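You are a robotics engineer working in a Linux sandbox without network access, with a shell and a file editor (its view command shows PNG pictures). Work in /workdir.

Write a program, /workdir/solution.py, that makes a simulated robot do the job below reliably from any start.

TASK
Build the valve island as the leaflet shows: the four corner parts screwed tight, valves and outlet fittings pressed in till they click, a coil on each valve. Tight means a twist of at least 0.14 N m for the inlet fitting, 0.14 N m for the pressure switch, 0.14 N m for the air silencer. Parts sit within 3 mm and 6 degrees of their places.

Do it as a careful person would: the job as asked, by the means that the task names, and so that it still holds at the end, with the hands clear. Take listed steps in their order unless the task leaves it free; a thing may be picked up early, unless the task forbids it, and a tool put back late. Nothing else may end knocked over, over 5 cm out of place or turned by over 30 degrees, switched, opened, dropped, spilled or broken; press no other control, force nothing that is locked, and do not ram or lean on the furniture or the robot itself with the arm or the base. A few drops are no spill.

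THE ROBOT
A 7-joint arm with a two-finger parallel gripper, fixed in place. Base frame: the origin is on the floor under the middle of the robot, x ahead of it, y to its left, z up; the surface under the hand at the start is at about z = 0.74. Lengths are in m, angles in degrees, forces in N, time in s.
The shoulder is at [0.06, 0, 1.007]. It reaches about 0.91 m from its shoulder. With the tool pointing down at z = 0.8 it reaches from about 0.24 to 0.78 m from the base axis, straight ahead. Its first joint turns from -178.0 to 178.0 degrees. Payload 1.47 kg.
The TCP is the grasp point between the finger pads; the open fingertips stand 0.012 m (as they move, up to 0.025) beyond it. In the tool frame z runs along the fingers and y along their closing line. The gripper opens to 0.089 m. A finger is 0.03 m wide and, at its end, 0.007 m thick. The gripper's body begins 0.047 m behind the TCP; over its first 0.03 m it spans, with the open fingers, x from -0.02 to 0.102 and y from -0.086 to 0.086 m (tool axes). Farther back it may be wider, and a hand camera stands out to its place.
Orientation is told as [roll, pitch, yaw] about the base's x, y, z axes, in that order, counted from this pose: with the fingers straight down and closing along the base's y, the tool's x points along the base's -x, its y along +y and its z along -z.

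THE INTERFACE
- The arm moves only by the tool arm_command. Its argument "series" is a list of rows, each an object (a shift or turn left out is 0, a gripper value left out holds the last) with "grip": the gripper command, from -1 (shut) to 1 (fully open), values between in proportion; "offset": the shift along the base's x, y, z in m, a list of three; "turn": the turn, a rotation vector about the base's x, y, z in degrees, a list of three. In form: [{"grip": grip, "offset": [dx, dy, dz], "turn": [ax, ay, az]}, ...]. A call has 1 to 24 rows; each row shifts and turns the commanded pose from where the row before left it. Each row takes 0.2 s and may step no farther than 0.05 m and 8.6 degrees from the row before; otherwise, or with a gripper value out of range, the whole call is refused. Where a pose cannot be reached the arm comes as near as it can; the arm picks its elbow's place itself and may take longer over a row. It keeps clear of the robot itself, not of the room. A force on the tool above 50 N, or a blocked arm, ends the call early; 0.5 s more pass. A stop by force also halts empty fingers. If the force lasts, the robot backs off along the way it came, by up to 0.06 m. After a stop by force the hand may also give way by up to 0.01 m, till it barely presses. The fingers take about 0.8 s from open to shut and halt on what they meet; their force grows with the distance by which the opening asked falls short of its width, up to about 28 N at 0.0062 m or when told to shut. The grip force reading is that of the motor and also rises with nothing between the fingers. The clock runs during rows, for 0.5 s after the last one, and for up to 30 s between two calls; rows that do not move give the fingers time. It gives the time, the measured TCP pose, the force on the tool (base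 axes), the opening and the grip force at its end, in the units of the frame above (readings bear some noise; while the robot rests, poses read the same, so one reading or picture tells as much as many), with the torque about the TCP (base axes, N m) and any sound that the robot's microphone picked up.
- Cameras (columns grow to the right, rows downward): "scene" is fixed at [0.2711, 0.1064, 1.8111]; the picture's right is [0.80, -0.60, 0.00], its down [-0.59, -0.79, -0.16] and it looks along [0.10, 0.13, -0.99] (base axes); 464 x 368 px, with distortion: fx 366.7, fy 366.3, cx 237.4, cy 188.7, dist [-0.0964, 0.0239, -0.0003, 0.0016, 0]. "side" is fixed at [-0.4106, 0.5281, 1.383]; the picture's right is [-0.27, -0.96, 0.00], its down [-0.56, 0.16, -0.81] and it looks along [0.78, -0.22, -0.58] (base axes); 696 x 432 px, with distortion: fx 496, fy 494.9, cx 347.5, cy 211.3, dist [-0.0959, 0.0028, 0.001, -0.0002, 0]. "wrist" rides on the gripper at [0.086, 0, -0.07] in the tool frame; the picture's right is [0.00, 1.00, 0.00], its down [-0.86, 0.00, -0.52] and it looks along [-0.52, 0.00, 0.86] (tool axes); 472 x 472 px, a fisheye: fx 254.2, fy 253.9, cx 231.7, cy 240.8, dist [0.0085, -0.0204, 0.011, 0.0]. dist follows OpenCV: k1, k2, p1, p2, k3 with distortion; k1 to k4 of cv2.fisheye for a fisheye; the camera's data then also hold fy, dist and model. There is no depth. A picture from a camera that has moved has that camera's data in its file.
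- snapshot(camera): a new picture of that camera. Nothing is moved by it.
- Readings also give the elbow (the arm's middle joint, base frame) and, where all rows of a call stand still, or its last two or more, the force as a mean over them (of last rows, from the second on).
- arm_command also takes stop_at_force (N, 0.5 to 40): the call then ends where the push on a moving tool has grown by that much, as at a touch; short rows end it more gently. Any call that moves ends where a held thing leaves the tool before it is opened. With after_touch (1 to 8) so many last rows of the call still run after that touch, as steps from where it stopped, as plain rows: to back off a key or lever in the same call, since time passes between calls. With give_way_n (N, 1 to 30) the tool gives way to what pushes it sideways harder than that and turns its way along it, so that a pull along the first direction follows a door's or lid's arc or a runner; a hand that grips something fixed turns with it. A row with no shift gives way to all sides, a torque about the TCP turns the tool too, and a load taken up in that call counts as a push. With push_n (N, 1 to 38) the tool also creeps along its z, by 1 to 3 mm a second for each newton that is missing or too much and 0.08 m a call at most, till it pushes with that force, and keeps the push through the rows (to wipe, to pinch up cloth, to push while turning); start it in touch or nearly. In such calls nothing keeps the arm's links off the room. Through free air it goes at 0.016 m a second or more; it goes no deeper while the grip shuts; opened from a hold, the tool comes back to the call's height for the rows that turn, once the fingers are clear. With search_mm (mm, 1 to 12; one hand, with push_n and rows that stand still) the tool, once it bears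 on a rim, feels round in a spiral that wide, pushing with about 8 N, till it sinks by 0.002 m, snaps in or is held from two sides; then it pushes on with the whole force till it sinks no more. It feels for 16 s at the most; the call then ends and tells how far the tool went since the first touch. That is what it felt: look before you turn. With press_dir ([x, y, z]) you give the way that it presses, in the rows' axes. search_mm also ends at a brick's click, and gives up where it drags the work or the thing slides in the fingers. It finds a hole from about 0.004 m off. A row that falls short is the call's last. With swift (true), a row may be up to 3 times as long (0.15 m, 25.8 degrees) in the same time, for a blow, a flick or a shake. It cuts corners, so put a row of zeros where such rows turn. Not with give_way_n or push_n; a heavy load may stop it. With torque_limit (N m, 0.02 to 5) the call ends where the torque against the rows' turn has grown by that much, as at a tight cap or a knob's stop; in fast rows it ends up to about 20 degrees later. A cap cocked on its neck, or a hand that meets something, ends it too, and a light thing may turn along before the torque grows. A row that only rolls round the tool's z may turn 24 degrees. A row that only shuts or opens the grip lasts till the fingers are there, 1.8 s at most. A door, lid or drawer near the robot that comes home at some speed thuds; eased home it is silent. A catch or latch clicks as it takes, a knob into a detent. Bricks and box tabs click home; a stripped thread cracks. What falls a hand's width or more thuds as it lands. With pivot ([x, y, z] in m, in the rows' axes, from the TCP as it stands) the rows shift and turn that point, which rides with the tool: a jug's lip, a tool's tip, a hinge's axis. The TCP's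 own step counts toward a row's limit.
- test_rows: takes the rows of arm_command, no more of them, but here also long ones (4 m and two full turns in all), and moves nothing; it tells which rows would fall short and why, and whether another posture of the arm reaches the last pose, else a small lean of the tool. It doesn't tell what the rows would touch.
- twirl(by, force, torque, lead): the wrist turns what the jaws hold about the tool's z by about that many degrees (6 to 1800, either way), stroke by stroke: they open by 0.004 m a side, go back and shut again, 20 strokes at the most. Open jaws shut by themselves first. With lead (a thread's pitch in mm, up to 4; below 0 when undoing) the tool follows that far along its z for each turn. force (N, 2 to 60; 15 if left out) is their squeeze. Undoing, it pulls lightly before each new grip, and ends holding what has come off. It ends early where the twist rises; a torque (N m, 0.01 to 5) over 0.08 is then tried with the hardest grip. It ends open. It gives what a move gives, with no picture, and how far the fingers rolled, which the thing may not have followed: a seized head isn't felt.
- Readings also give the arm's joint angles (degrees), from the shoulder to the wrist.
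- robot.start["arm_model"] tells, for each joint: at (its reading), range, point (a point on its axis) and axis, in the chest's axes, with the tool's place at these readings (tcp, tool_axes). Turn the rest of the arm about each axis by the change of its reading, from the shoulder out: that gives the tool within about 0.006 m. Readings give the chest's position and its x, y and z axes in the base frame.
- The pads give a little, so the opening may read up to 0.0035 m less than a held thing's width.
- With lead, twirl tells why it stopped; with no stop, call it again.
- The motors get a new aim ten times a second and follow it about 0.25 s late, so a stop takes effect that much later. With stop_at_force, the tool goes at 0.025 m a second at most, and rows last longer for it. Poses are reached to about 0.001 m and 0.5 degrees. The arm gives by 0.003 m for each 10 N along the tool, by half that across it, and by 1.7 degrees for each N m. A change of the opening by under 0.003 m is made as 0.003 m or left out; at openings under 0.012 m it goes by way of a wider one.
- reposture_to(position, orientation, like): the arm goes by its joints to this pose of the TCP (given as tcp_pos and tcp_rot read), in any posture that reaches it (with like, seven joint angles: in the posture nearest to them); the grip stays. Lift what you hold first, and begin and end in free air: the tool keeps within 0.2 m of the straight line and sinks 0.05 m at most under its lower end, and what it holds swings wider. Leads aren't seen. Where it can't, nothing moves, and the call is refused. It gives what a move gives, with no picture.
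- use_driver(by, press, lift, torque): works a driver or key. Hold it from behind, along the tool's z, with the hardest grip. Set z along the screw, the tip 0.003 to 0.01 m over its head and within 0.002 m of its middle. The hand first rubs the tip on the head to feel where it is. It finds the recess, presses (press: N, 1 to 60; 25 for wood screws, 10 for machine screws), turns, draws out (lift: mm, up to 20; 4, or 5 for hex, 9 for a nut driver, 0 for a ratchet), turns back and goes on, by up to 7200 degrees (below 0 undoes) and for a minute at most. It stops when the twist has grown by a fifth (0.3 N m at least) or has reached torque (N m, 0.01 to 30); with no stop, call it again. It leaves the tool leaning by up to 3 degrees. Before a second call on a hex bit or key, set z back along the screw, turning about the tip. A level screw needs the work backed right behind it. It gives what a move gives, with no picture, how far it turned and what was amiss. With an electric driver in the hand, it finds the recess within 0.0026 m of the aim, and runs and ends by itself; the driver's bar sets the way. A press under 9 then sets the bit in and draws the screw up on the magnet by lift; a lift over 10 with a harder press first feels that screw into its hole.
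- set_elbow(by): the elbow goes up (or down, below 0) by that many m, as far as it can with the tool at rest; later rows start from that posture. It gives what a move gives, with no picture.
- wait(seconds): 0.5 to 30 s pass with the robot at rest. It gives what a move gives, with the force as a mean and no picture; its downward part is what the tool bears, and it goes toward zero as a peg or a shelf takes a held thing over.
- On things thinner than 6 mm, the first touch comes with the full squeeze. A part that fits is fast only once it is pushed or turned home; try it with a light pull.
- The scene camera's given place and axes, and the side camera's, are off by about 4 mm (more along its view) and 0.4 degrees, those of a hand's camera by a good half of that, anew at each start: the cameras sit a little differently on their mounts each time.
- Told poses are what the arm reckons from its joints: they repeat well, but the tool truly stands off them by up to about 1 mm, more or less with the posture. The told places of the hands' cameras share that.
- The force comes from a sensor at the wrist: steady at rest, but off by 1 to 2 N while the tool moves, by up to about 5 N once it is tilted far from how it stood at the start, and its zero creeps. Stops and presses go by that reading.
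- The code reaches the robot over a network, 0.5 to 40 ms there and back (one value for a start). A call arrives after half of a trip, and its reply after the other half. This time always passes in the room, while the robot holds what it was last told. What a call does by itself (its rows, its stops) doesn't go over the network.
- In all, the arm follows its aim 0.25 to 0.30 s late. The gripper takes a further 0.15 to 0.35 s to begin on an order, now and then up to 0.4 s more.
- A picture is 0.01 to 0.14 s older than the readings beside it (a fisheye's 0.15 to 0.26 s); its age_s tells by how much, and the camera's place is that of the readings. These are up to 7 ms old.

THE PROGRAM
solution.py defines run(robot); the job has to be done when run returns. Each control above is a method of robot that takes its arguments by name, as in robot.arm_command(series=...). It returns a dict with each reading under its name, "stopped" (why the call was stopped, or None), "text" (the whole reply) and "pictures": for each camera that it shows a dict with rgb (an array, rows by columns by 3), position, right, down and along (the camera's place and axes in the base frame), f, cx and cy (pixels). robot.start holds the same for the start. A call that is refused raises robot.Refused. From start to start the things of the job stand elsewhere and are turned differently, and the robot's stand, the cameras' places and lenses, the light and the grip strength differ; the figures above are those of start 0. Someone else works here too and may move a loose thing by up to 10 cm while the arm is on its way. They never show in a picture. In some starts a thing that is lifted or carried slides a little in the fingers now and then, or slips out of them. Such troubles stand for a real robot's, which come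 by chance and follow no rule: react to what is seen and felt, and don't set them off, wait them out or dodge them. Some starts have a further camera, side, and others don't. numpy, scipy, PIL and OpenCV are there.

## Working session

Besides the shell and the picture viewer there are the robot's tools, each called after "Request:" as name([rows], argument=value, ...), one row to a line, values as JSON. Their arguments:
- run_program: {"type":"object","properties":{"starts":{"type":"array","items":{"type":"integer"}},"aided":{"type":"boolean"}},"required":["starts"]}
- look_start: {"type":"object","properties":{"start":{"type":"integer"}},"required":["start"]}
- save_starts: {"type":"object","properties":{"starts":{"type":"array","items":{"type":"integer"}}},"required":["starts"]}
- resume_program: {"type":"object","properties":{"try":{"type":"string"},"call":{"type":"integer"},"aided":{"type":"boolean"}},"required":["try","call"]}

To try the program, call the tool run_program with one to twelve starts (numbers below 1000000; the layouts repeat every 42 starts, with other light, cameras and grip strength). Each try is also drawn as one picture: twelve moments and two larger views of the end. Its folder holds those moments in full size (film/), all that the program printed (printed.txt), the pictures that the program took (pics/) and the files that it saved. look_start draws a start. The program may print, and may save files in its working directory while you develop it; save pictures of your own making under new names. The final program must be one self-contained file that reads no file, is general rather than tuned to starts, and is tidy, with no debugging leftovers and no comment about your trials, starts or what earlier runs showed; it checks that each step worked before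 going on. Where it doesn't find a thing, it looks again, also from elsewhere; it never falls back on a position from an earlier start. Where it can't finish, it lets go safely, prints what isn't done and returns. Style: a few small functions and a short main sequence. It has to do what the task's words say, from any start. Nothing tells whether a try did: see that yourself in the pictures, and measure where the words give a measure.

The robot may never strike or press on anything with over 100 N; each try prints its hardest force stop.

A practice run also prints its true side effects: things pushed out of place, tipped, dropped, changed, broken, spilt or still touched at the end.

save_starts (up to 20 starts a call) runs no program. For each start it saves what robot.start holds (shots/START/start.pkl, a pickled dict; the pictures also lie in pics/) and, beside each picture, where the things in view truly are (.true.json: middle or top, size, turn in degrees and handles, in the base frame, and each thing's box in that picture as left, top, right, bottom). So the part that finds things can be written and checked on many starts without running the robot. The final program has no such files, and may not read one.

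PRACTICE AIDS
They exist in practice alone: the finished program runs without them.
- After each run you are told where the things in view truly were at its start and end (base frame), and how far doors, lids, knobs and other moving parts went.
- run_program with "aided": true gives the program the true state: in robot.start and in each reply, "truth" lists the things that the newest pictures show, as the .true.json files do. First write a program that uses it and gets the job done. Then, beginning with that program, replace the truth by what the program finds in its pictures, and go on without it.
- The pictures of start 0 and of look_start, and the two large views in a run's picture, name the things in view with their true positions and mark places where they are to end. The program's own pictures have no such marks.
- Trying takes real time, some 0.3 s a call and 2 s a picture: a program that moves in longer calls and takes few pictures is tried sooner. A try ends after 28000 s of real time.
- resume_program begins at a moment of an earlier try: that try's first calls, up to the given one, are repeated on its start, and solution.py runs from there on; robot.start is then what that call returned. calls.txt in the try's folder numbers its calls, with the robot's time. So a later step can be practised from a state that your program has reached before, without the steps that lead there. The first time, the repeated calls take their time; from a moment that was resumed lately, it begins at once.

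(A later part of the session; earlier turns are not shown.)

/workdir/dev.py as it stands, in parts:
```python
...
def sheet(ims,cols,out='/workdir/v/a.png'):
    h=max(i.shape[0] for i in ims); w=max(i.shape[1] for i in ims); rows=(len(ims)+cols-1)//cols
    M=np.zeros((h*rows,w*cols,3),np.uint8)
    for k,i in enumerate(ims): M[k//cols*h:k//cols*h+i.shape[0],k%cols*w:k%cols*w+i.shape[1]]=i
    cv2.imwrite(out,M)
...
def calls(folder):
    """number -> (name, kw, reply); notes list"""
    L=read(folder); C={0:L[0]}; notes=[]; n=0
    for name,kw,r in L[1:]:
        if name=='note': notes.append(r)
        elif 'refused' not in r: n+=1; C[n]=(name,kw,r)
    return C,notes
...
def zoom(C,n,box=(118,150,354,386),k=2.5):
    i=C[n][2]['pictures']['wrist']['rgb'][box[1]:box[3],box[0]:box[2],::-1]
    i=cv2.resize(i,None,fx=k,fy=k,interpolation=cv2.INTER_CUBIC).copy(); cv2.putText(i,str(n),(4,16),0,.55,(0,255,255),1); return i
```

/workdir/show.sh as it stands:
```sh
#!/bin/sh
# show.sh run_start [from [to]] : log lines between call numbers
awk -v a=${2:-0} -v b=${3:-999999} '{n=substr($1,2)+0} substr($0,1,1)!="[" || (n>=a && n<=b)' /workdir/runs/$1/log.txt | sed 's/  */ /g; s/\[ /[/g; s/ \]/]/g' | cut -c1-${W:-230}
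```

View /workdir/runs/016_start0/film.png

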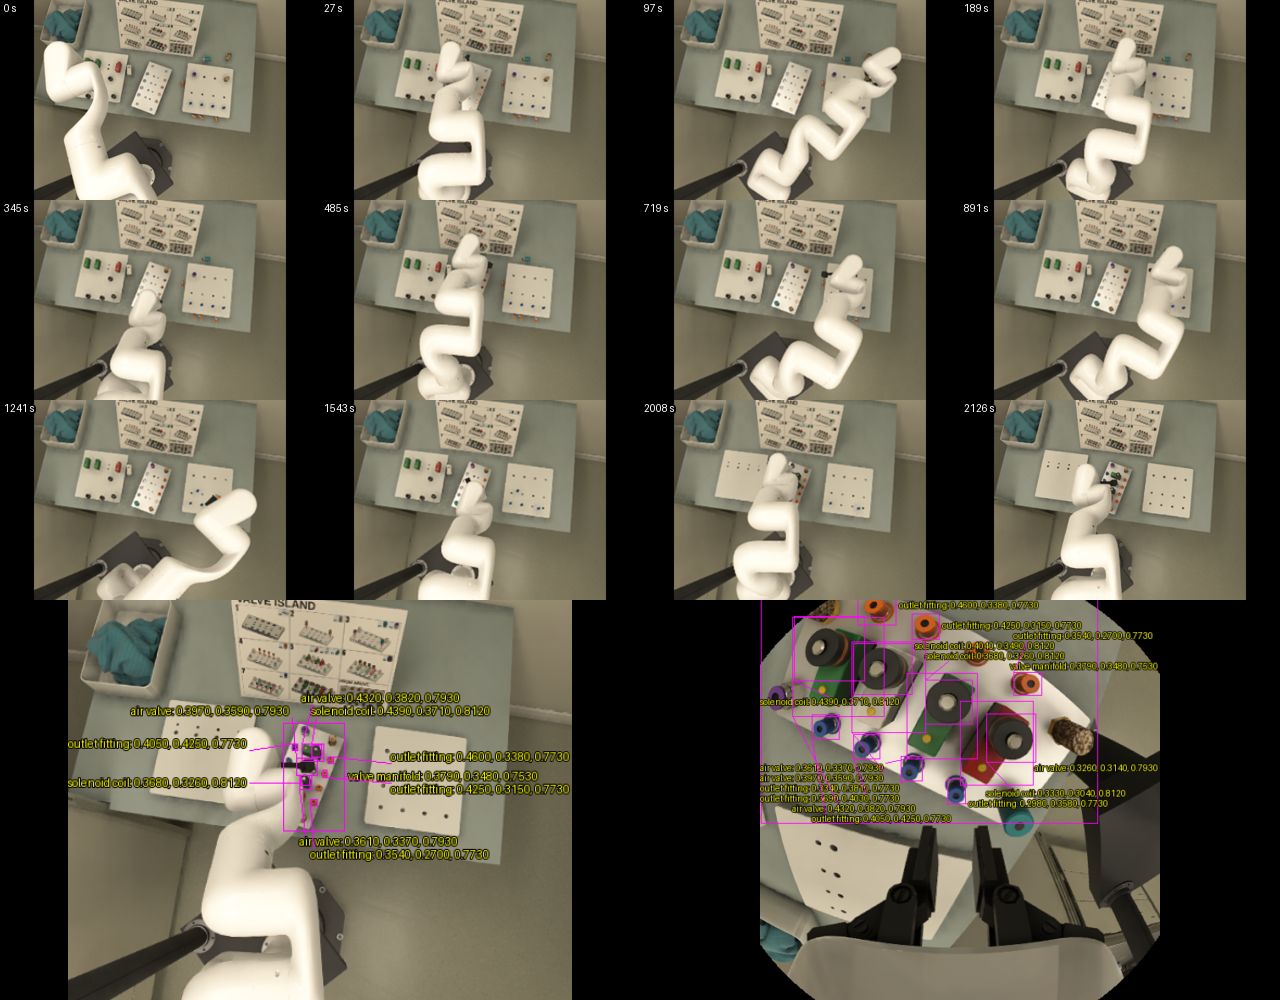

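```bash
cd /workdir; cat /tmp/top.txt | head -12; W=260 ./show.sh 016_start0 0 330 | grep -v "manifold\|elbow\|held off"
```

```text
top - 11:33:01 up  2:42,  0 users,  load average: 3.38, 1.28, 0.56
Tasks: 90 total, 1 running, 89 sleep, 0 d-sleep, 0 stopped, 0 zombie
%Cpu(s):  2.4 us,  0.0 sy,  0.0 ni, 97.6 id,  0.0 wa,  0.0 hi,  0.0 si,  0.0 st 
MiB Mem :   3984.7 total,   3021.7 free,    877.1 used,    305.5 buff/cache     
MiB Swap:      0.0 total,      0.0 free,      0.0 used.   3107.6 avail Mem 

  PID USER      PR  NI    VIRT    RES    SHR S  %CPU  %MEM     TIME+ COMMAND
    1 root      10 -10   65748  13820   9148 S   0.0   0.3   0:23.80 process_a+
    2 root      20   0       0      0      0 S   0.0   0.0   0:00.01 kthreadd
    3 root      20   0       0      0      0 S   0.0   0.0   0:00.00 pool_work+
    4 root       0 -20       0      0      0 I   0.0   0.0   0:00.00 kworker/R+
    5 root       0 -20       0      0      0 I   0.0   0.0   0:00.00 kworker/R+
[36 57] survey 20 of 20 silencer [838, 234, 752] 0.00 q0.83; switch [725, 301, 752] -0.00 q0.77; coil [129, 464, 767] 1.00 q0.45; coil [72, 520, 767] 1.00 q0.38; orange fitting [531, 269, 747] 0.00 q0.48; orange fitting [469, 85, 747] -0.00 q0.44; orange fitti
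[36 57] MOUNT ('silencer', -113, 40, -9)
[36 57] plan silencer [734. 139. 774.] up 1.0 cost 0.0 True 33 [12. 689. 796. 145. 0. 0.] -> False
[42 93] seen silencer [733.6 139.4 746.9] up 1.0 moved 0.9 keep True q [0.76 0.72] [0.57 0.59] [0.57 0.62]
[46 101] grip 21.6 for 21.0 short 0 F [0.12 -0.21 0.27]
[54 114] in hand 0.09 [0. -0. 0.] -0.0 0.25 [-3.6 -0. 1.5] -3.6
[55 115] over (0, 0) h 10.61 off [0.12 0.13] F [0.2 -0.2 0.7] 
[56 119] pushed h 5.01 off [-0.57 -0.35] F [0.3 -0.1 -4.5] 
[57 189] twirl h 0.82 off [-1.93 -0.44] F [-0.3 -0.1 0.2] -3.7 ['fingers rolled: 1057.0', 'strokes: 8', 'stopped: the twist at the wrist rose to the torque asked for']
[61 194] seated 0.58 [0.01 0.04 -1.6]
[61 194] MOUNT ('silencer', 113, 40, -9)
[61 194] plan silencer [838. 234. 752.] up 0.0 cost 2.11 True 36 [16. 799. 775. 2. 14. -30.] -> [17. 543. 795. 289. 0. 60.]
[66 215] seen silencer [861.8 242. 751.6] up 0.001 moved 1.1 keep True q [0.84 0.84] [0.44 0.45] [0.44 0.45]
[70 223] grip 20.8 for 21.1 short 0 F [-0.13 -0.63 -0.24]
[78 240] in hand 0.4 [-0. 0.1 -0.] 0.0 0.48 [0.4 0.1 2.3] 2.2
[80 244] set down [-0.4 -0. -0.2] F [0.1 -0.1 0.8]
[83 248] plan silencer [564. 182. 783.] up 1.0 cost 0.01 True 33 [20. 536. 805. 60. 0. -0.] -> False
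[88 259] seen silencer [563.3 182.1 756.] up 1.0 moved 0.6 keep True q [0.7 0.71] [0.59 0.64] [0.6 0.63]
[92 267] grip 21.6 for 21.0 short 0 F [-0.03 -0.28 0.41]
[99 278] in hand 0.14 [-0.1 0. -0.] -0.0 0.21 [-2.2 0.1 0.5] -1.8
[100 279] over (0, 0) h 11.02 off [0.03 0.05] F [-0.3 -0. 0.2] 
[101 283] pushed h 5.12 off [0.49 -0.05] F [-0. -0.6 -4.7] 
[102 345] twirl h 0.73 off [-0.65 0.43] F [0.3 -0.2 0.6] 144.8 ['fingers rolled: 1050.0', 'strokes: 7']
[103 365] twirl h 0.92 off [0.33 -0.09] F [-0.2 -0. -0.1] -12.7 ['fingers rolled: 11.0', 'strokes: 2', 'stopped: the twist at the wrist rose to the torque asked for']
[107 370] seated 0.5 [-0.06 0. -0.72]
[107 370] MOUNT ('inlet', -113, -40, -9)
[107 370] plan inlet [607. 267. 769.] up 1.0 cost 0.0 True 33 [26. 608. 800. 245. 0. 0.] -> False
[111 375] seen inlet [606.3 266.7 747.1] up 1.0 moved 0.3 keep True q [0.69 0.7] [0.73 0.84] [0.73 0.84]
[115 382] grip 20.8 for 21.5 short 0 F [0.3 -0.36 0.92]
[122 394] in hand 0.49 [0. 0. 0.] 0.0 0.79 [1.4 0. 0.8] 3.7
[123 395] over (0, 0) h 11.54 off [-1.27 -0.51] F [0.3 -0. 0.2] 
[124 399] pushed h 4.45 off [-1.12 -0.51] F [-0.2 1.1 -4.9] 
[125 460] twirl h 2.44 off [0.22 1.15] F [0.3 -0.3 0.3] 175.6 ['fingers rolled: 970.0', 'strokes: 6']
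[126 483] twirl h 2.02 off [0.44 -0.82] F [0.4 0.3 0.] 100.1 ['fingers rolled: 83.0', 'strokes: 3', 'stopped: the twist at the wrist rose to the torque asked for']
[130 488] seated 0.76 [0.05 0.04 -1.]
[130 488] MOUNT ('switch', 113, -40, -9)
[130 488] plan switch [725. 301. 752.] up -0.0 cost 0.1 True 36 [24. 731. 770. 302. 0. -15.] -> [20. 535. 786. 106. -0. -15.]
[134 517] seen switch [700.4 316.7 751.9] up -0.0 moved 0.1 keep True q [0.74 0.74] [0.76 0.76] [0.76 0.76]
[138 524] grip 24.8 for 23.9 short 0 F [-0.1 -0.47 -0.04]
[143 534] in hand 0.33 [-0.1 -0. -0.1] -0.0 0.38 [-0. 0.1 0.2] -1.2
[145 537] set down [0.2 -0.3 -0.2] F [-0.2 -0.3 0.1]
[148 542] plan switch [564. 182. 768.] up -0.0 cost 0.3 True 36 [21. 533. 787. 285. 0. -30.] -> [22. 540. 798. 78. -0. 60.]
[153 559] seen switch [584.3 159.6 768.2] up 0.005 moved 2.8 keep True q [0.81 0.82] [0.67 0.67] [0.66 0.68]
[157 566] grip 24.3 for 23.9 short 0 F [-0.37 -0.66 0.18]
[164 580] in hand 0.88 [-0.3 0.1 -0.2] 0.1 0.94 [0.2 0.2 -0.6] 0.5
[166 584] set down [0. -0.1 -0.8] F [-0.4 -0.7 0.7]
[169 589] plan switch [564. 182. 786.] up 1.0 cost 0.0 True 36 [20. 536. 809. 65. -0. 0.] -> False
[173 593] seen switch [564.1 181.9 756.1] up 1.0 moved 0.4 keep True q [0.82 0.79] [0.82 0.83] [0.82 0.83]
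[177 601] grip 24.8 for 23.7 short 0 F [-0.02 -0.34 0.26]
[184 611] in hand 0.52 [0.2 0.1 0.1] 0.0 0.66 [-2.7 0.1 2.6] -2.5
[185 613] over (0, 0) h 10.73 off [0.62 -0.06] F [-0.2 0.3 0.3] 
[186 616] pushed h 5.33 off [0.95 -0.3] F [-0.1 0.3 -4.3] 
[187 679] twirl h 1.03 off [0.76 0.34] F [0.4 0. 1.] 150.1 ['fingers rolled: 1010.0', 'strokes: 7']
[188 702] twirl h 0.63 off [0.13 -0.08] F [-0.1 -0.2 0.2] -31.2 ['fingers rolled: 41.0', 'strokes: 2', 'stopped: the twist at the wrist rose to the torque asked for']
[192 707] seated 0.74 [0.04 -0.07 -0.55]
[192 707] MOUNT ('orange fitting', -63, 52, -9)
[192 707] plan orange fitting [531. 269. 747.] up 0.0 cost 0.62 False 41 [30. 543. 766. 284. 0. 0.] -> [20. 542. 782. 194. 0. -0.]
[196 721] seen orange fitting [542.9 280.2 747.1] up 0.0 moved 0.4 keep True q [0.6 0.6] [0.71 0.72] [0.71 0.72]
[200 729] grip 28.9 for 29.3 short 0 F [-0.14 -0.2 -0.01]
[205 738] set down [0.4 0. 0.3] F [-0.1 -0.3 0.4]
[208 743] plan orange fitting [469. 85. 747.] up -0.0 cost 1.25 False 37 [12. 415. 770. 205. 0. -20.] -> [9. 594. 786. 208. 0. -20.]
[212 755] seen orange fitting [462.6 100.2 747.1] up -0.0 moved 0.6 keep True q [0.37 0.36] [0.59 0.59] [0.6 0.61]
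[216 762] grip 30.5 for 31.4 short 0 F [0.06 -0.13 0.72]
[221 771] set down [0.8 0.3 -0.] F [0.2 0. 0.8]
[224 776] plan orange fitting [555. -1. 747.] up -0.0 cost 1.91 True 26 [-2. 489. 768. 250. 0. 55.] -> [21. 612. 789. 99. -0. -35.]
[228 785] seen orange fitting [560.4 13. 747.] up -0.0 moved 1.4 keep True q [0.51 0.55] [0.56 0.65] [0.56 0.69]
[232 792] grip 14.0 for 14.0 short 0 F [0.46 -0.35 0.22]
[237 802] in hand 0.48 [-0.1 0. -0.1] 0.0 0.54 [-0.4 0. -0.3] -2.3
[239 806] set down [-0. -0.4 -0.4] F [0.7 -0.3 0.8]
[242 811] plan orange fitting [621. 238. 772.] up 1.0 cost 0.0 True 26 [23. 609. 796. 67. 0. 0.] -> False
[246 815] seen orange fitting [620.7 240.5 755.6] up 0.993 moved 2.8 keep True q [0.65 0.63] [0.67 0.85] [0.67 0.82]
[250 823] grip 14.0 for 13.8 short 0 F [0.17 -0.18 0.2]
[258 837] in hand 0.6 [-0.1 0. -0.] 0.0 0.69 [-1.1 0.1 0.7] -0.4
[259 838] over (0, 0) h 9.66 off [0.44 -0.03] F [-0.2 -0.1 -0.1] 
[260 842] pushed h 0.56 off [-1.16 -0.23] F [0.8 -0.5 -4.7] 
[261 844] press 12 h 0.17 off [-1.15 -0.03] F [0.5 -1.4 -11.] 
[262 847] press 17 h -0.04 off [-1.07 -0.4] F [0.2 -0.8 -16.2] 
[263 850] press 22 h -1.13 off [-0.25 -0.53] F [0.6 -0.7 -20.7] : snap
[264 852] eased h -1.14 off [-0.1 -0.49] F [-2.1 2.3 -4.2] : snap
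[268 857] seated 0.45 [-0. -0.04 -0.97]
[268 857] MOUNT ('orange fitting', -21, 52, -9)
[268 857] plan orange fitting [496. 61. 747.] up -0.0 cost 0.91 False 43 [8. 434. 766. 215. 0. 0.] -> [23. 602. 782. 200. 0. -0.]
[272 870] seen orange fitting [490.2 75.9 747.] up -0.0 moved 2.6 keep True q [0.38 0.38] [0.66 0.65] [0.65 0.67]
[276 878] grip 30.0 for 31.3 short 0 F [0.03 -0.25 0.23]
[281 886] set down [-0. -0.7 -0.2] F [-0.1 -0.2 0.8]
[284 891] plan orange fitting [565. 182. 763.] up -0.0 cost 1.68 True 26 [22. 533. 784. 102. 0. 55.] -> [18. 540. 789. 102. 0. -35.]
[288 903] seen orange fitting [575.8 169.2 763.] up -0.002 moved 2.3 keep True q [0.55 0.54] [0.56 0.57] [0.56 0.6]
[292 911] grip 14.0 for 14.0 short 0 F [0.08 -0.4 0.23]
[296 916] in hand 0.49 [-0. -0. -0.] 0.0 0.49 [-0.2 -0. 0.1] -0.0
[298 920] set down [-0.5 -0.1 -0.2] F [0.5 -0.2 0.8]
[301 925] plan orange fitting [564. 182. 772.] up 1.0 cost 0.02 True 26 [20. 536. 796. 55. -0. -0.] -> False
[305 930] seen orange fitting [565.7 183.5 754.7] up 0.995 moved 3.2 keep True q [0.62 0.68] [0.73 0.87] [0.72 0.87]
[309 938] grip 14.0 for 13.8 short 0 F [0.19 -0.14 0.47]
[317 952] in hand 0.66 [-0.1 0. -0.1] 0.0 0.66 [-0.5 0. 0.4] 0.6
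[318 954] over (0, 0) h 10.59 off [0.06 -0.17] F [-0.2 0.2 -0.1] 
[319 957] pushed h -0.21 off [-1.92 -0.42] F [-0.7 -0.2 -3.3] 
[320 960] press 12 h -0.61 off [-1.92 -0.14] F [-0.6 -1.9 -11.2] 
[321 962] press 17 h -0.60 off [-2.06 0.05] F [-0.7 -1.4 -16.1] 
[322 965] press 22 h -1.80 off [-1.46 -0.09] F [-0. -0.8 -20.8] : snap
[323 968] eased h -1.71 off [-1.47 -0.08] F [0.1 2.4 -4.1] : snap
[327 972] seated 0.54 [0.03 0.01 -0.79]
[327 972] MOUNT ('orange fitting', 21, 52, -9)
[327 972] plan orange fitting [650. 97. 763.] up -0.0 cost 1.56 True 26 [8. 602. 784. 284. 0. 55.] -> [18. 533. 789. 83. -0. -35.]
```

```bash
cd /workdir; ./show.sh 016_start0 330 700 | grep -v "manifold\|elbow\|held off\|press 1\|eased\|over (0\|grip" | cut -c1-170 | head -100
```

```text
[333 986] seen orange fitting [630.7 106.6 754.6] up 0.09 moved 16.8 keep False q [-0.78 0.63] [0.1 0.09] [0.48 0.86]
[333 986] plan orange fitting [621. 238. 763.] up 0.01 cost 1.55 True 26 [21. 606. 784. 261. 0. 55.] -> [18. 533. 789. 83. 0. -35.]
[339 1003] seen orange fitting [617.1 253.6 763.1] up -0.013 moved 0.5 keep True q [0.55 0.56] [0.65 0.71] [0.65 0.69]
[348 1021] in hand 0.55 [-0.1 0. -0.1] 0.0 0.57 [-0.2 0. 0.] 0.3
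[350 1025] set down [0.6 0.3 -0.2] F [0.5 -0.2 0.7]
[353 1030] plan orange fitting [565. 182. 773.] up 1.0 cost 0.01 True 26 [20. 537. 796. 65. -0. 1.] -> False
[359 1036] seen orange fitting [564.7 182.9 756.1] up 1.0 moved 1.1 keep True q [0.61 0.66] [0.77 0.89] [0.74 0.91]
[371 1057] in hand 0.57 [0.1 0. 0.1] -0.0 0.74 [-1.5 0.1 1.9] -1.4
[373 1062] pushed h 1.17 off [-0.34 -0.08] F [-0.3 -0.4 -4.5] 
[376 1070] press 22 h 0.08 off [-0.08 -0.28] F [-0.6 -0.8 -20.8] : snap
[381 1077] seated 0.61 [0. -0.02 -0.75]
[381 1077] MOUNT ('orange fitting', 63, 52, -9)
[381 1077] plan blue fitting [579. 69. 763.] up 1.0 cost 0.05 True 26 [8. 524. 782. 167. -0. 0.] -> [20. 536. 791. 175. 0. -0.]
[385 1098] seen blue fitting [574.5 68. 746.5] up 0.994 moved 4.6 keep True q [0.71 0.75] [0.7 0.86] [0.68 0.79]
[385 1098] plan blue fitting [576. 68. 763.] up 0.99 cost 0.1 True 26 [8. 521. 782. 182. 0. 0.] -> [20. 537. 792. 290. 0. 6.]
[389 1117] seen blue fitting [577.7 68.2 747.] up 1.0 moved 3.4 keep True q [0.7 0.7] [0.71 0.83] [0.74 0.8]
[397 1131] in hand 0.66 [-0. -0. -0.] -0.0 0.9 [-1.9 0.1 1.3] -1.3
[399 1135] set down [0.3 0.1 -1.9] F [0.3 0.1 0.7]
[402 1140] plan blue fitting [621. 26. 763.] up 1.0 cost 0.01 True 26 [3. 562. 782. 155. -0. 0.] -> [4. 535. 791. 161. 0. -0.]
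[406 1158] seen blue fitting [619.9 26. 747.] up 1.0 moved 1.5 keep True q [0.76 0.72] [0.72 0.85] [0.72 0.84]
[414 1169] in hand 0.72 [0. 0.1 0.] -0.0 0.91 [-2. 0.1 2.1] -1.2
[416 1174] set down [0.6 0.3 0.] F [0. 0.2 0.6]
[419 1178] plan blue fitting [593. 41. 772.] up 1.0 cost 0.03 True 26 [4. 535. 785. 56. 0. 0.] -> [4. 534. 785. 176. 0. -0.]
[423 1203] seen blue fitting [593.7 41.1 756.] up 1.0 moved 0.6 keep True q [0.73 0.71] [0.79 0.85] [0.72 0.83]
[431 1218] in hand 0.5 [-0. 0. 0.] -0.0 0.66 [-1.8 0.1 1.7] -0.7
[433 1222] set down [-0.7 0.4 -0.1] F [-0.1 0.3 0.8]
[436 1226] TROUBLE no way to take a orange fitting
[463 1270] survey 13 of 13 coil [129, 464, 767] 1.00 q0.40; coil [71, 520, 767] 1.00 q0.35; orange fitting [639, 93, 763] -0.00 q0.51
[463 1270] MOUNT ('orange fitting', 63, 52, -9)
[463 1270] plan orange fitting [639. 93. 763.] up -0.0 cost 1.57 True 26 [8. 590. 784. 286. 0. 55.] -> [7. 590. 789. 73. 0. -35.]
[469 1307] seen orange fitting [632.3 106.6 758.] up 0.071 moved 5.5 keep True q [0.6 0.61] [0.53 0.81] [0.51 0.85]
[469 1307] plan orange fitting [639. 92. 759.] up 0.07 cost 0.3 True 26 [9. 586. 782. 285. 0. 0.] -> [9. 597. 786. 284. -0. 4.]
[473 1330] seen orange fitting [632.1 107.1 763.] up -0.0 moved 5.1 keep True q [0.67 0.67] [0.66 0.53] [0.66 0.69]
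[473 1330] plan orange fitting [639. 92. 763.] up -0.0 cost 1.58 True 26 [7. 590. 784. 286. 0. 55.] -> [7. 590. 789. 73. 0. -35.]
[477 1342] seen orange fitting [631.7 106.8 757.5] up 0.086 moved 5.6 keep False q [0.6 0.62] [0.54 0.73] [0.54 0.88]
[477 1342] plan orange fitting [638. 92. 759.] up 0.09 cost 0.34 True 26 [9. 585. 782. 285. 0. 0.] -> [9. 597. 787. 285. -0. 5.]
[481 1364] seen orange fitting [632. 106.7 763.] up -0.0 moved 5.5 keep True q [0.66 0.66] [0.67 0.59] [0.69 0.72]
[481 1364] plan orange fitting [639. 92. 763.] up -0.0 cost 1.58 True 26 [7. 591. 784. 287. 0. 55.] -> [7. 590. 789. 73. 0. -35.]
[485 1377] seen orange fitting [632. 106.7 758.1] up 0.075 moved 4.9 keep True q [0.63 0.64] [0.54 0.8] [0.52 0.83]
[485 1377] plan orange fitting [639. 92. 759.] up 0.07 cost 0.26 True 26 [9. 586. 782. 285. 0. 0.] -> [9. 597. 786. 285. -0. 4.]
[489 1400] seen orange fitting [631.9 107. 763.] up -0.0 moved 4.9 keep True q [0.67 0.67] [0.69 0.63] [0.69 0.72]
[489 1400] plan orange fitting [639. 92. 763.] up -0.0 cost 1.58 True 26 [7. 591. 784. 287. -0. 55.] -> [7. 590. 789. 73. 0. -35.]
[493 1412] seen orange fitting [631.9 106.8 758.3] up 0.062 moved 4.7 keep True q [0.59 0.6] [0.56 0.77] [0.56 0.8]
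[493 1412] plan orange fitting [639. 92. 759.] up 0.06 cost 0.27 True 26 [9. 586. 782. 285. 0. 0.] -> [9. 597. 786. 285. -0. 4.]
[497 1437] seen orange fitting [632. 106.8 763.] up -0.0 moved 4.8 keep True q [0.65 0.65] [0.68 0.5] [0.68 0.71]
[497 1437] plan orange fitting [639. 92. 763.] up -0.0 cost 1.58 True 26 [7. 591. 784. 288. 0. 55.] -> [7. 590. 789. 73. 0. -35.]
[501 1448] seen orange fitting [632.3 106.9 758.] up 0.073 moved 5.1 keep True q [0.64 0.6] [0.52 0.76] [0.53 0.78]
[501 1448] plan orange fitting [639. 92. 759.] up 0.07 cost 0.29 True 26 [9. 586. 782. 285. 0. 0.] -> [9. 597. 786. 285. -0. 4.]
[505 1467] seen orange fitting [631.8 107.2 762.8] up 0.0 moved 4.9 keep False q [0.61 0.61] [0.66 0.65] [0.65 0.76]
[505 1467] plan orange fitting [639. 92. 763.] up 0.0 cost 1.59 True 26 [8. 591. 783. 288. 0. 60.] -> [8. 591. 789. 73. 0. -30.]
[509 1477] seen orange fitting [632. 107. 763.] up 0.0 moved 0.5 keep True q [0.6 0.6] [0.57 0.68] [0.57 0.68]
[518 1496] in hand 0.78 [0.2 0. 0.2] -0.0 0.8 [-0.1 -0. 0.4] -0.7
[520 1500] set down [0.4 -0.5 -0.1] F [-0.2 0.4 0.3]
[523 1505] plan orange fitting [650. 97. 772.] up 1.0 cost 0.0 True 26 [9. 598. 796. 56. 0. -0.] -> False
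[529 1511] seen orange fitting [650. 100.2 755.] up 0.995 moved 3.7 keep True q [0.66 0.58] [0.7 0.85] [0.71 0.82]
[541 1532] in hand 0.62 [0.1 0. 0.1] -0.0 0.64 [0.5 0.1 -0.] 0.5
[543 1537] pushed h 5.79 off [-2.05 -0.94] F [-0.8 0.6 -3.2] 
[544 1541] again h -0.01 off [-2.11 -0.03] F [0.6 -0.5 -7.9] 
[547 1548] press 22 h -1.61 off [-1.14 -0.46] F [-0. -0.8 -21.] : snap
[552 1556] seated 0.67 [0.05 -0.01 -0.94]
[552 1556] MOUNT ('green valve', -63, 0, -9)
[552 1556] plan green valve [214. 638. 773.] up 1.0 cost 0.0 True 34 [76. 656. 798. 148. -0. -0.] -> False
[556 1561] seen green valve [214. 637.3 747.] up 1.0 moved 0.7 keep True q [0.65 0.66] [0.61 0.62] [0.61 0.62]
[567 1580] in hand 0.46 [0. -0.2 0.] -0.0 0.59 [-3.4 0.1 2.5] -4.0
[569 1586] pushed h 4.50 off [-0.31 -0.39] F [-1. -0.1 -8.9] 
[572 1593] press 22 h -0.70 off [-0.38 -0.82] F [0. 0.9 -19.1] : snap
[577 1600] seated 0.58 [-0.24 0.19 0.33]
[577 1600] MOUNT ('white valve', -21, 0, -9)
[577 1600] plan white valve [338. 502. 767.] up 1.0 cost 0.0 True 34 [61. 573. 792. 174. -0. 0.] -> False
[581 1608] seen white valve [337.5 501.5 740.] up 1.0 moved 0.8 keep True q [0.56 0.56] [0.68 0.72] [0.68 0.72]
[592 1628] in hand 0.51 [-0.4 0. -0.2] 0.0 0.59 [-1. 0.1 0.4] -0.1
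[594 1634] pushed h 5.24 off [-0.5 0.16] F [-0.8 0.6 -9.5] 
[597 1641] press 22 h -0.06 off [-0.66 -0.11] F [-0.4 1.1 -19.5] : snap
[602 1649] seated 0.68 [-0.06 0.26 0.51]
[602 1649] MOUNT ('green valve', 21, 0, -9)
[602 1649] plan green valve [171. 681. 773.] up 1.0 cost 0.0 True 34 [81. 690. 798. 143. -0. 0.] -> False
[606 1656] seen green valve [171.7 679.7 747.] up 1.0 moved 1.8 keep True q [0.71 0.71] [0.61 0.61] [0.61 0.61]
[617 1674] in hand 0.48 [-0. -0.2 0.] -0.0 0.51 [-3.1 0. 1.9] -3.9
[619 1680] pushed h 4.95 off [-0.44 -0.55] F [-0.9 0.7 -9.5] 
[622 1687] press 22 h -0.25 off [-0.19 -0.66] F [0. 1.1 -19.3] : snap
[627 1695] seated 0.59 [-0.24 0.1 0.2]
[627 1695] MOUNT ('red valve', 63, 0, -9)
[627 1695] plan red valve [299. 554. 773.] up 1.0 cost 0.0 True 34 [67. 603. 798. 158. -0. -0.] -> False
[631 1702] seen red valve [298.4 552.5 747.] up 1.0 moved 1.1 keep True q [0.68 0.68] [0.63 0.62] [0.64 0.65]
[642 1721] in hand 0.48 [0.1 -0.2 0.1] -0.0 0.51 [-2.5 -0.1 1.7] -3.8
[644 1727] pushed h 4.62 off [-0.34 -0.24] F [-0.7 1.1 -10.3] 
[647 1734] press 22 h -0.58 off [0.02 -0.35] F [-0.4 1. -19.] : snap
[652 1742] seated 0.59 [-0.3 0.07 -0.72]
[652 1742] MOUNT ('coil', -63, 12, 33.5)
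[652 1742] plan coil [225. 526. 767.] up 1.0 cost 0.01 True 34 [73. 551. 787. 59. 0. 0.] -> False
[656 1748] seen coil [225.9 526.2 756.] up 1.0 moved 0.9 keep True q [0.72 0.71] [0.52 0.59] [0.53 0.57]
[668 1770] in hand 0.58 [0.1 0.1 0.1] -0.1 0.74 [1.4 0.2 -2.3] -2.6
[670 1776] pushed h 0.48 off [0.49 0.08] F [2.1 -1.4 -4.7] 
[674 1781] seated 0.6 [-0.02 0.01 -0.07]
[674 1781] MOUNT ('coil', -21, 12, 33.5)
[674 1781] plan coil [184. 433. 767.] up 1.0 cost 0.16 True 34 [74. 450. 787. 60. 0. 0.] -> False
[679 1792] seen coil [183.6 432.5 756.] up 1.0 moved 0.6 keep True q [0.68 0.67] [0.56 0.54] [0.55 0.56]
[691 1813] in hand 0.58 [0. 0.2 0.] -0.0 0.71 [1.2 0.2 -2.3] -2.4
[693 1819] pushed h 0.31 off [0.33 0.28] F [1.2 -0.9 -2.5] 
[697 1824] seated 0.57 [0.02 0.16 -0.52]
```

```bash
cd /workdir; for s in 5 7; do echo == $s; ./show.sh 016_start$s | awk '/MOUNT \(.coil/{f=1} f' | grep -v "elbow\|held off" | cut -c1-200 | tail -n 42; done
```

```text
== 5
[475 1222] manifold 0.91 [-0.23 0.21 0.09] yaw 0.06
[478 1227] manifold 0.92 [0.15 -0.22 -0.08] yaw -0.03
[478 1227] in hand 0.52 [0.1 0. 0.] -0.0 0.67 [1.9 0. -2.6] -1.5
[479 1229] over (0, 0) h 28.63 off [-0.04 -0.17] F [0.1 0.5 0.8] 
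[480 1233] pushed h 1.03 off [0.52 -0.08] F [0.3 0.5 0.3] 
[484 1238] manifold 0.92 [-0.05 0.11 -0.12] yaw -0.01
[484 1238] seated 0.59 [0.04 -0.01 -0.38]
[484 1238] MOUNT ('coil', 21, 12, 33.5)
[484 1238] plan coil [208. 348. 751.] up 0.0 cost 0.9 True 34 [69. 385. 771. 246. 0. -25.] -> [75. 546. 783. 65. 0. 65.]
[489 1259] seen coil [216.2 340.3 751.3] up 0.0 moved 0.7 keep True q [0.45 0.46] [0.64 0.65] [0.64 0.68]
[493 1268] grip 0.0 for 22.0 short 0 F [-0.05 -0.03 0.42]
[494 1270] TROUBLE the coil was not grasped as planned
[498 1281] manifold 0.77 [410.9 375. 767.]
[522 1318] survey 6 of 6 coil [306, 350, 751] 0.00 q0.55; blue fitting [505, 246, 747] -0.00 q0.61; blue fitting [411, 65, 747] 0.00 q0.55; blue fitting [520, -41, 747] 0.00 q0.49; coil [705, 371, 751
[522 1318] MOUNT ('coil', 21, 12, 33.5)
[522 1318] plan coil [306. 350. 751.] up 0.0 cost 1.29 True 28 [57. 430. 771. 258. 0. -25.] -> [75. 544. 783. 71. 0. 65.]
[526 1354] seen coil [297.6 356.9 751.5] up -0.001 moved 0.7 keep True q [0.45 0.49] [0.64 0.65] [0.62 0.64]
[528 1360] TROUBLE the fingers met something beside the part
[532 1371] manifold 0.75 [410.3 374.8 767.]
[558 1410] survey 6 of 6 coil [306, 350, 751] 0.00 q0.57; blue fitting [505, 246, 747] -0.00 q0.72; coil [-4, 486, 751] 0.00 q0.42; blue fitting [411, 64, 747] -0.00 q0.55; blue fitting [520, -41, 747
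[558 1410] MOUNT ('coil', 21, 12, 33.5)
[558 1410] plan coil [306. 350. 751.] up 0.0 cost 0.54 True 28 [55. 428. 770. 257. 0. -20.] -> [75. 506. 786. 237. -0. -20.]
[562 1444] seen coil [298.3 357.9 751.3] up -0.001 moved 0.8 keep True q [0.59 0.56] [0.6 0.63] [0.6 0.66]
[564 1450] TROUBLE the fingers met something beside the part
[568 1461] manifold 0.73 [410.6 374.6 767.]
[592 1496] survey 6 of 6 coil [306, 350, 751] 0.00 q0.55; coil [709, 373, 753] 0.95 q0.54; blue fitting [505, 246, 747] -0.00 q0.59; blue fitting [411, 64, 747] -0.00 q0.55; blue fitting [520, -40, 74
[592 1496] MOUNT ('coil', 21, 12, 33.5)
[592 1496] plan coil [306. 350. 751.] up 0.0 cost 1.31 True 28 [57. 431. 771. 256. 0. -25.] -> [75. 544. 783. 71. 0. 65.]
[596 1531] seen coil [297.4 357. 751.3] up -0.001 moved 1.0 keep True q [0.43 0.47] [0.61 0.66] [0.61 0.67]
[598 1537] TROUBLE the fingers met something beside the part
[602 1548] manifold 0.77 [410.8 374.7 767.]
[628 1587] survey 6 of 6 coil [306, 350, 751] 0.00 q0.57; blue fitting [505, 247, 747] -0.00 q0.61; blue fitting [411, 65, 747] -0.00 q0.55; blue fitting [520, -41, 747] 0.00 q0.52; coil [-4, 486, 751
[628 1587] MOUNT ('coil', 21, 12, 33.5)
[628 1587] plan coil [306. 350. 751.] up 0.0 cost 1.39 True 28 [57. 431. 771. 257. 0. -25.] -> [75. 543. 783. 76. 0. 65.]
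[632 1618] seen coil [297.3 357. 751.2] up -0.0 moved 0.8 keep True q [0.44 0.43] [0.55 0.63] [0.55 0.61]
[634 1624] TROUBLE the fingers met something beside the part
[638 1635] manifold 0.77 [410.8 374.9 767.]
[662 1672] survey 6 of 6 coil [306, 350, 751] 0.00 q0.60; blue fitting [505, 246, 747] -0.00 q0.73; blue fitting [411, 65, 747] -0.00 q0.56; blue fitting [521, -41, 747] 0.00 q0.50; coil [-4, 486, 751
[662 1672] MOUNT ('coil', 21, 12, 33.5)
[662 1672] plan coil [306. 350. 751.] up 0.0 cost 1.33 True 28 [57. 431. 771. 257. 0. -25.] -> [75. 541. 783. 81. 0. 65.]
[666 1703] seen coil [298.3 357.8 751.3] up -0.001 moved 0.6 keep True q [0.48 0.47] [0.62 0.67] [0.63 0.66]
[668 1708] TROUBLE the fingers met something beside the part
== 7
[653 1566] again h 3.83 off [4.26 -0.08] F [-0.1 -0.5 -8.7] 
[654 1567] TROUBLE the coil did not go in
[657 1574] in hand 0.65 [-0. 0. -0.1] -0.1 0.75 [-0.2 -0. -0.5] -2.5
[659 1577] set down [-0.9 -0.1 3.1] F [0.9 0. 0.9]
[665 1588] manifold 0.22 [384.5 472.4 767.]
[667 1600] manifold 0.06 [118.6 652.8 767.]
[669 1608] manifold 0.0 [540.8 299.5 767.]
[671 1616] manifold 0.05 [-97.5 342.9 767.]
[673 1628] manifold 0.06 [668.6 89.6 767.]
[673 1628] TROUBLE the manifold was not found
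[676 1639] manifold 0.14 [312.1 419.4 767.]
[678 1652] manifold 0.06 [117.6 652.8 767.]
[680 1660] manifold 0.0 [539. 297.9 767.]
[682 1668] manifold 0.07 [-81.5 350.6 767.]
[684 1681] manifold 0.07 [667.4 89.2 767.]
[684 1681] TROUBLE the manifold was not found
[687 1693] manifold 0.42 [440.8 493.6 767.]
[711 1736] survey 5 of 5 coil [132, 570, 767] 1.00 q0.44; blue fitting [496, 126, 747] -0.00 q0.63
[711 1736] MOUNT ('coil', 63, 12, 33.5)
[711 1736] plan coil [132. 570. 767.] up 1.0 cost 0.0 True 34 [83. 575. 787. 141. -0. -0.] -> False
[715 1763] seen coil [132.6 571. 756.1] up 1.0 moved 1.1 keep True q [0.62 0.66] [0.53 0.54] [0.53 0.53]
[719 1771] grip 23.6 for 22.0 short 0 F [0.8 0.01 0.44]
[723 1777] manifold 0.44 [0.42 -0.57 0.03] yaw -0.07
[726 1783] manifold 0.48 [-0.19 0.49 -0.3] yaw 0.09
[726 1783] in hand 0.46 [-0. 0. -0.] -0.0 0.68 [0.7 0.2 -1.9] -3.4
[727 1785] over (0, 0) h 28.56 off [1.29 -0.16] F [-0.4 0. 0.1] 
[728 1788] pushed h -15.04 off [1.53 0.36] F [-0.4 0.3 0.3] 
[732 1794] manifold 0.49 [-0.13 -0.04 0.15] yaw -0.07
[732 1794] seated 0.03 [-0.02 0.01 -2.21]
[732 1794] TROUBLE the coil is not seated
[736 1805] manifold 0.2 [342.4 426.8 767.]
[738 1817] manifold 0.11 [279.7 485.9 767.]
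[740 1827] manifold 0.12 [615.7 331.3 767.]
[742 1835] manifold 0.08 [-102.3 314.8 767.]
[744 1850] manifold 0.06 [666.5 86. 767.]
[744 1850] TROUBLE the manifold was not found
[747 1860] manifold 0.17 [353.9 441.1 767.]
[749 1876] manifold 0.08 [280.4 482. 767.]
[751 1883] manifold 0.0 [542.5 296.6 767.]
[753 1890] manifold 0.07 [-102.9 316.4 767.]
[755 1906] manifold 0.08 [467.3 183. 767.]
[755 1906] TROUBLE the manifold was not found
```

```bash
cd /workdir; ./show.sh 016_start7 595 660 | grep -v "elbow\|manifold" | cut -c1-170; python3 -c "
from dev import *
C,N=calls('runs/016_start5')
print(C[527][2]['text'][:130],C[528][2]['text'][:130],C[528][2]['stopped'],len(C[528][1]['series']))
ims=[zoom(C,n,(86,86,386,386),1.5) for n in (489,524,526)]
C,N=calls('runs/016_start7')
sn=[n for n in C if C[n][0]=='snapshot' and 595<n<660]; print(sn)
sheet(ims+[zoom(C,n,(136,186,336,386),2.25) for n in sn[:9]],4)"
```

```text
[595 1450] in hand 0.56 [-0.1 0.1 -0.1] 0.0 0.8 [5.4 0.3 -4.7] -0.1
[596 1452] set down [-0.4 0. 7.3] F [2.4 0.1 -0.4]
[599 1457] plan coil [132. 571. 767.] up 1.0 cost 0.0 True 34 [83. 576. 787. 137. -0. 0.] -> False
[603 1463] seen coil [135.5 572. 756.] up 1.0 moved 3.5 keep True q [0.58 0.57] [0.49 0.45] [0.5 0.51]
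[607 1471] grip 23.6 for 22.0 short 0 F [0.95 0.26 0.33]
[608 1471] held off [0.67 0.12 -0.74]
[616 1486] in hand 0.51 [0. 0.1 0.] -0.0 0.72 [1.4 0.3 -2.2] -2.3
[617 1488] over (0, 0) h 29.24 off [0.76 0.57] F [-0.7 0.5 -0.6] 
[618 1491] pushed h 29.15 off [0.71 0.97] F [-0.2 0.1 -4.4] 
[620 1493] in hand 0.7 [0. 0.1 -0.] 0.0 0.71 [0.5 0.1 -0.3] 0.6
[621 1494] over (0, 0) h 29.25 off [1.41 0.37] F [-1.6 0.5 -5.3] 
[622 1498] pushed h 24.78 off [3.11 0.14] F [1.5 1.1 -0.3] 
[623 1502] again h 3.30 off [2.56 0.53] F [0.3 -0.5 -8.2] 
[625 1503] in hand 0.71 [0.1 0. -0.] -0.1 0.75 [0.1 0. -0.4] -1.5
[626 1505] over (-1.8, 0) h 26.15 off [2.77 0.27] F [2.2 1.3 0.3] 
[627 1509] pushed h 3.82 off [3.03 0.93] F [0.4 0.4 -4.5] 
[628 1513] again h 3.38 off [3.03 0.52] F [0.3 -0.8 -8.4] 
[630 1514] in hand 0.7 [0. 0. -0.1] -0.1 0.74 [0.1 0. -0.5] -1.2
[631 1516] over (1.8, 0) h 26.17 off [4.29 -0.62] F [0. 1.8 0.1] 
[632 1520] pushed h 3.75 off [3.46 -0.05] F [-0.9 -0. -4.6] 
[633 1523] again h 3.64 off [3.23 0.19] F [-1.1 0.5 -7.4] 
[635 1524] in hand 0.73 [0. -0. -0.1] -0.1 0.77 [-0. 0. -0.5] -1.6
[636 1526] over (0, 1.5) h 25.45 off [2.86 0.76] F [1.1 -0.2 0.7] 
[637 1530] pushed h 4.12 off [3.6 0.51] F [0.7 0.2 -4.] 
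[638 1534] again h 3.90 off [3.71 0.55] F [-0.2 0.4 -7.3] 
[640 1535] in hand 0.75 [0. 0. -0.1] -0.1 0.78 [0.1 0. -0.5] -1.4
[641 1537] over (0, -1.5) h 25.34 off [4.55 -1.09] F [0.5 3.8 -0.4] 
[642 1541] pushed h 4.03 off [4.14 -0.33] F [-1.2 0.3 -4.6] 
[643 1544] again h 3.90 off [3.74 -0.22] F [-1.5 0.5 -7.2] 
[645 1546] in hand 0.72 [0. 0. -0.1] -0.1 0.76 [-0. 0. -0.4] -1.4
[646 1548] over (-3.6, 0) h 25.55 off [2.49 0.73] F [3. 1.8 -0.1] 
[647 1551] pushed h 3.75 off [2.84 1.23] F [0.9 -0.1 -4.7] 
[648 1555] again h 3.31 off [3.17 0.46] F [-0.3 -0.1 -7.3] 
[650 1556] in hand 0.72 [0. -0. -0.] -0.1 0.76 [-0. -0. -0.5] -1.5
[651 1558] over (3.6, 0) h 25.95 off [5.92 -0.8] F [-1. 0.5 0.4] 
[652 1562] pushed h 3.82 off [4.33 -0.22] F [-1.1 0.1 -4.9] 
[653 1566] again h 3.83 off [4.26 -0.08] F [-0.1 -0.5 -8.7] 
[654 1567] TROUBLE the coil did not go in
[657 1574] in hand 0.65 [-0. 0. -0.1] -0.1 0.75 [-0.2 -0. -0.5] -2.5
[659 1577] set down [-0.9 -0.1 3.1] F [0.9 0. 0.9]
t: 1358.1
tcp_pos: [0.2936, 0.36, 0.8053]
tcp_rot: [-0.3, -24.8, -45.1]
contact_force: [0.0, 0.0, 0.3]
mean force: [0.05, 0.02, 0. t: 1359.9
tcp_pos: [0.2936, 0.3608, 0.7842]
tcp_rot: [-0.2, -24.8, -45.2]
contact_force: [-0.5, 0.0, 1.3]
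ft_torque: [0.01, 0.0, 0 stopped in row 3: the force on the tool changed by as much as was asked; the commanded pose now lies on the row's line, as far along as the tool got 5
[601, 603, 608, 613, 616, 620, 625, 630, 635, 640, 645, 650, 657]
```

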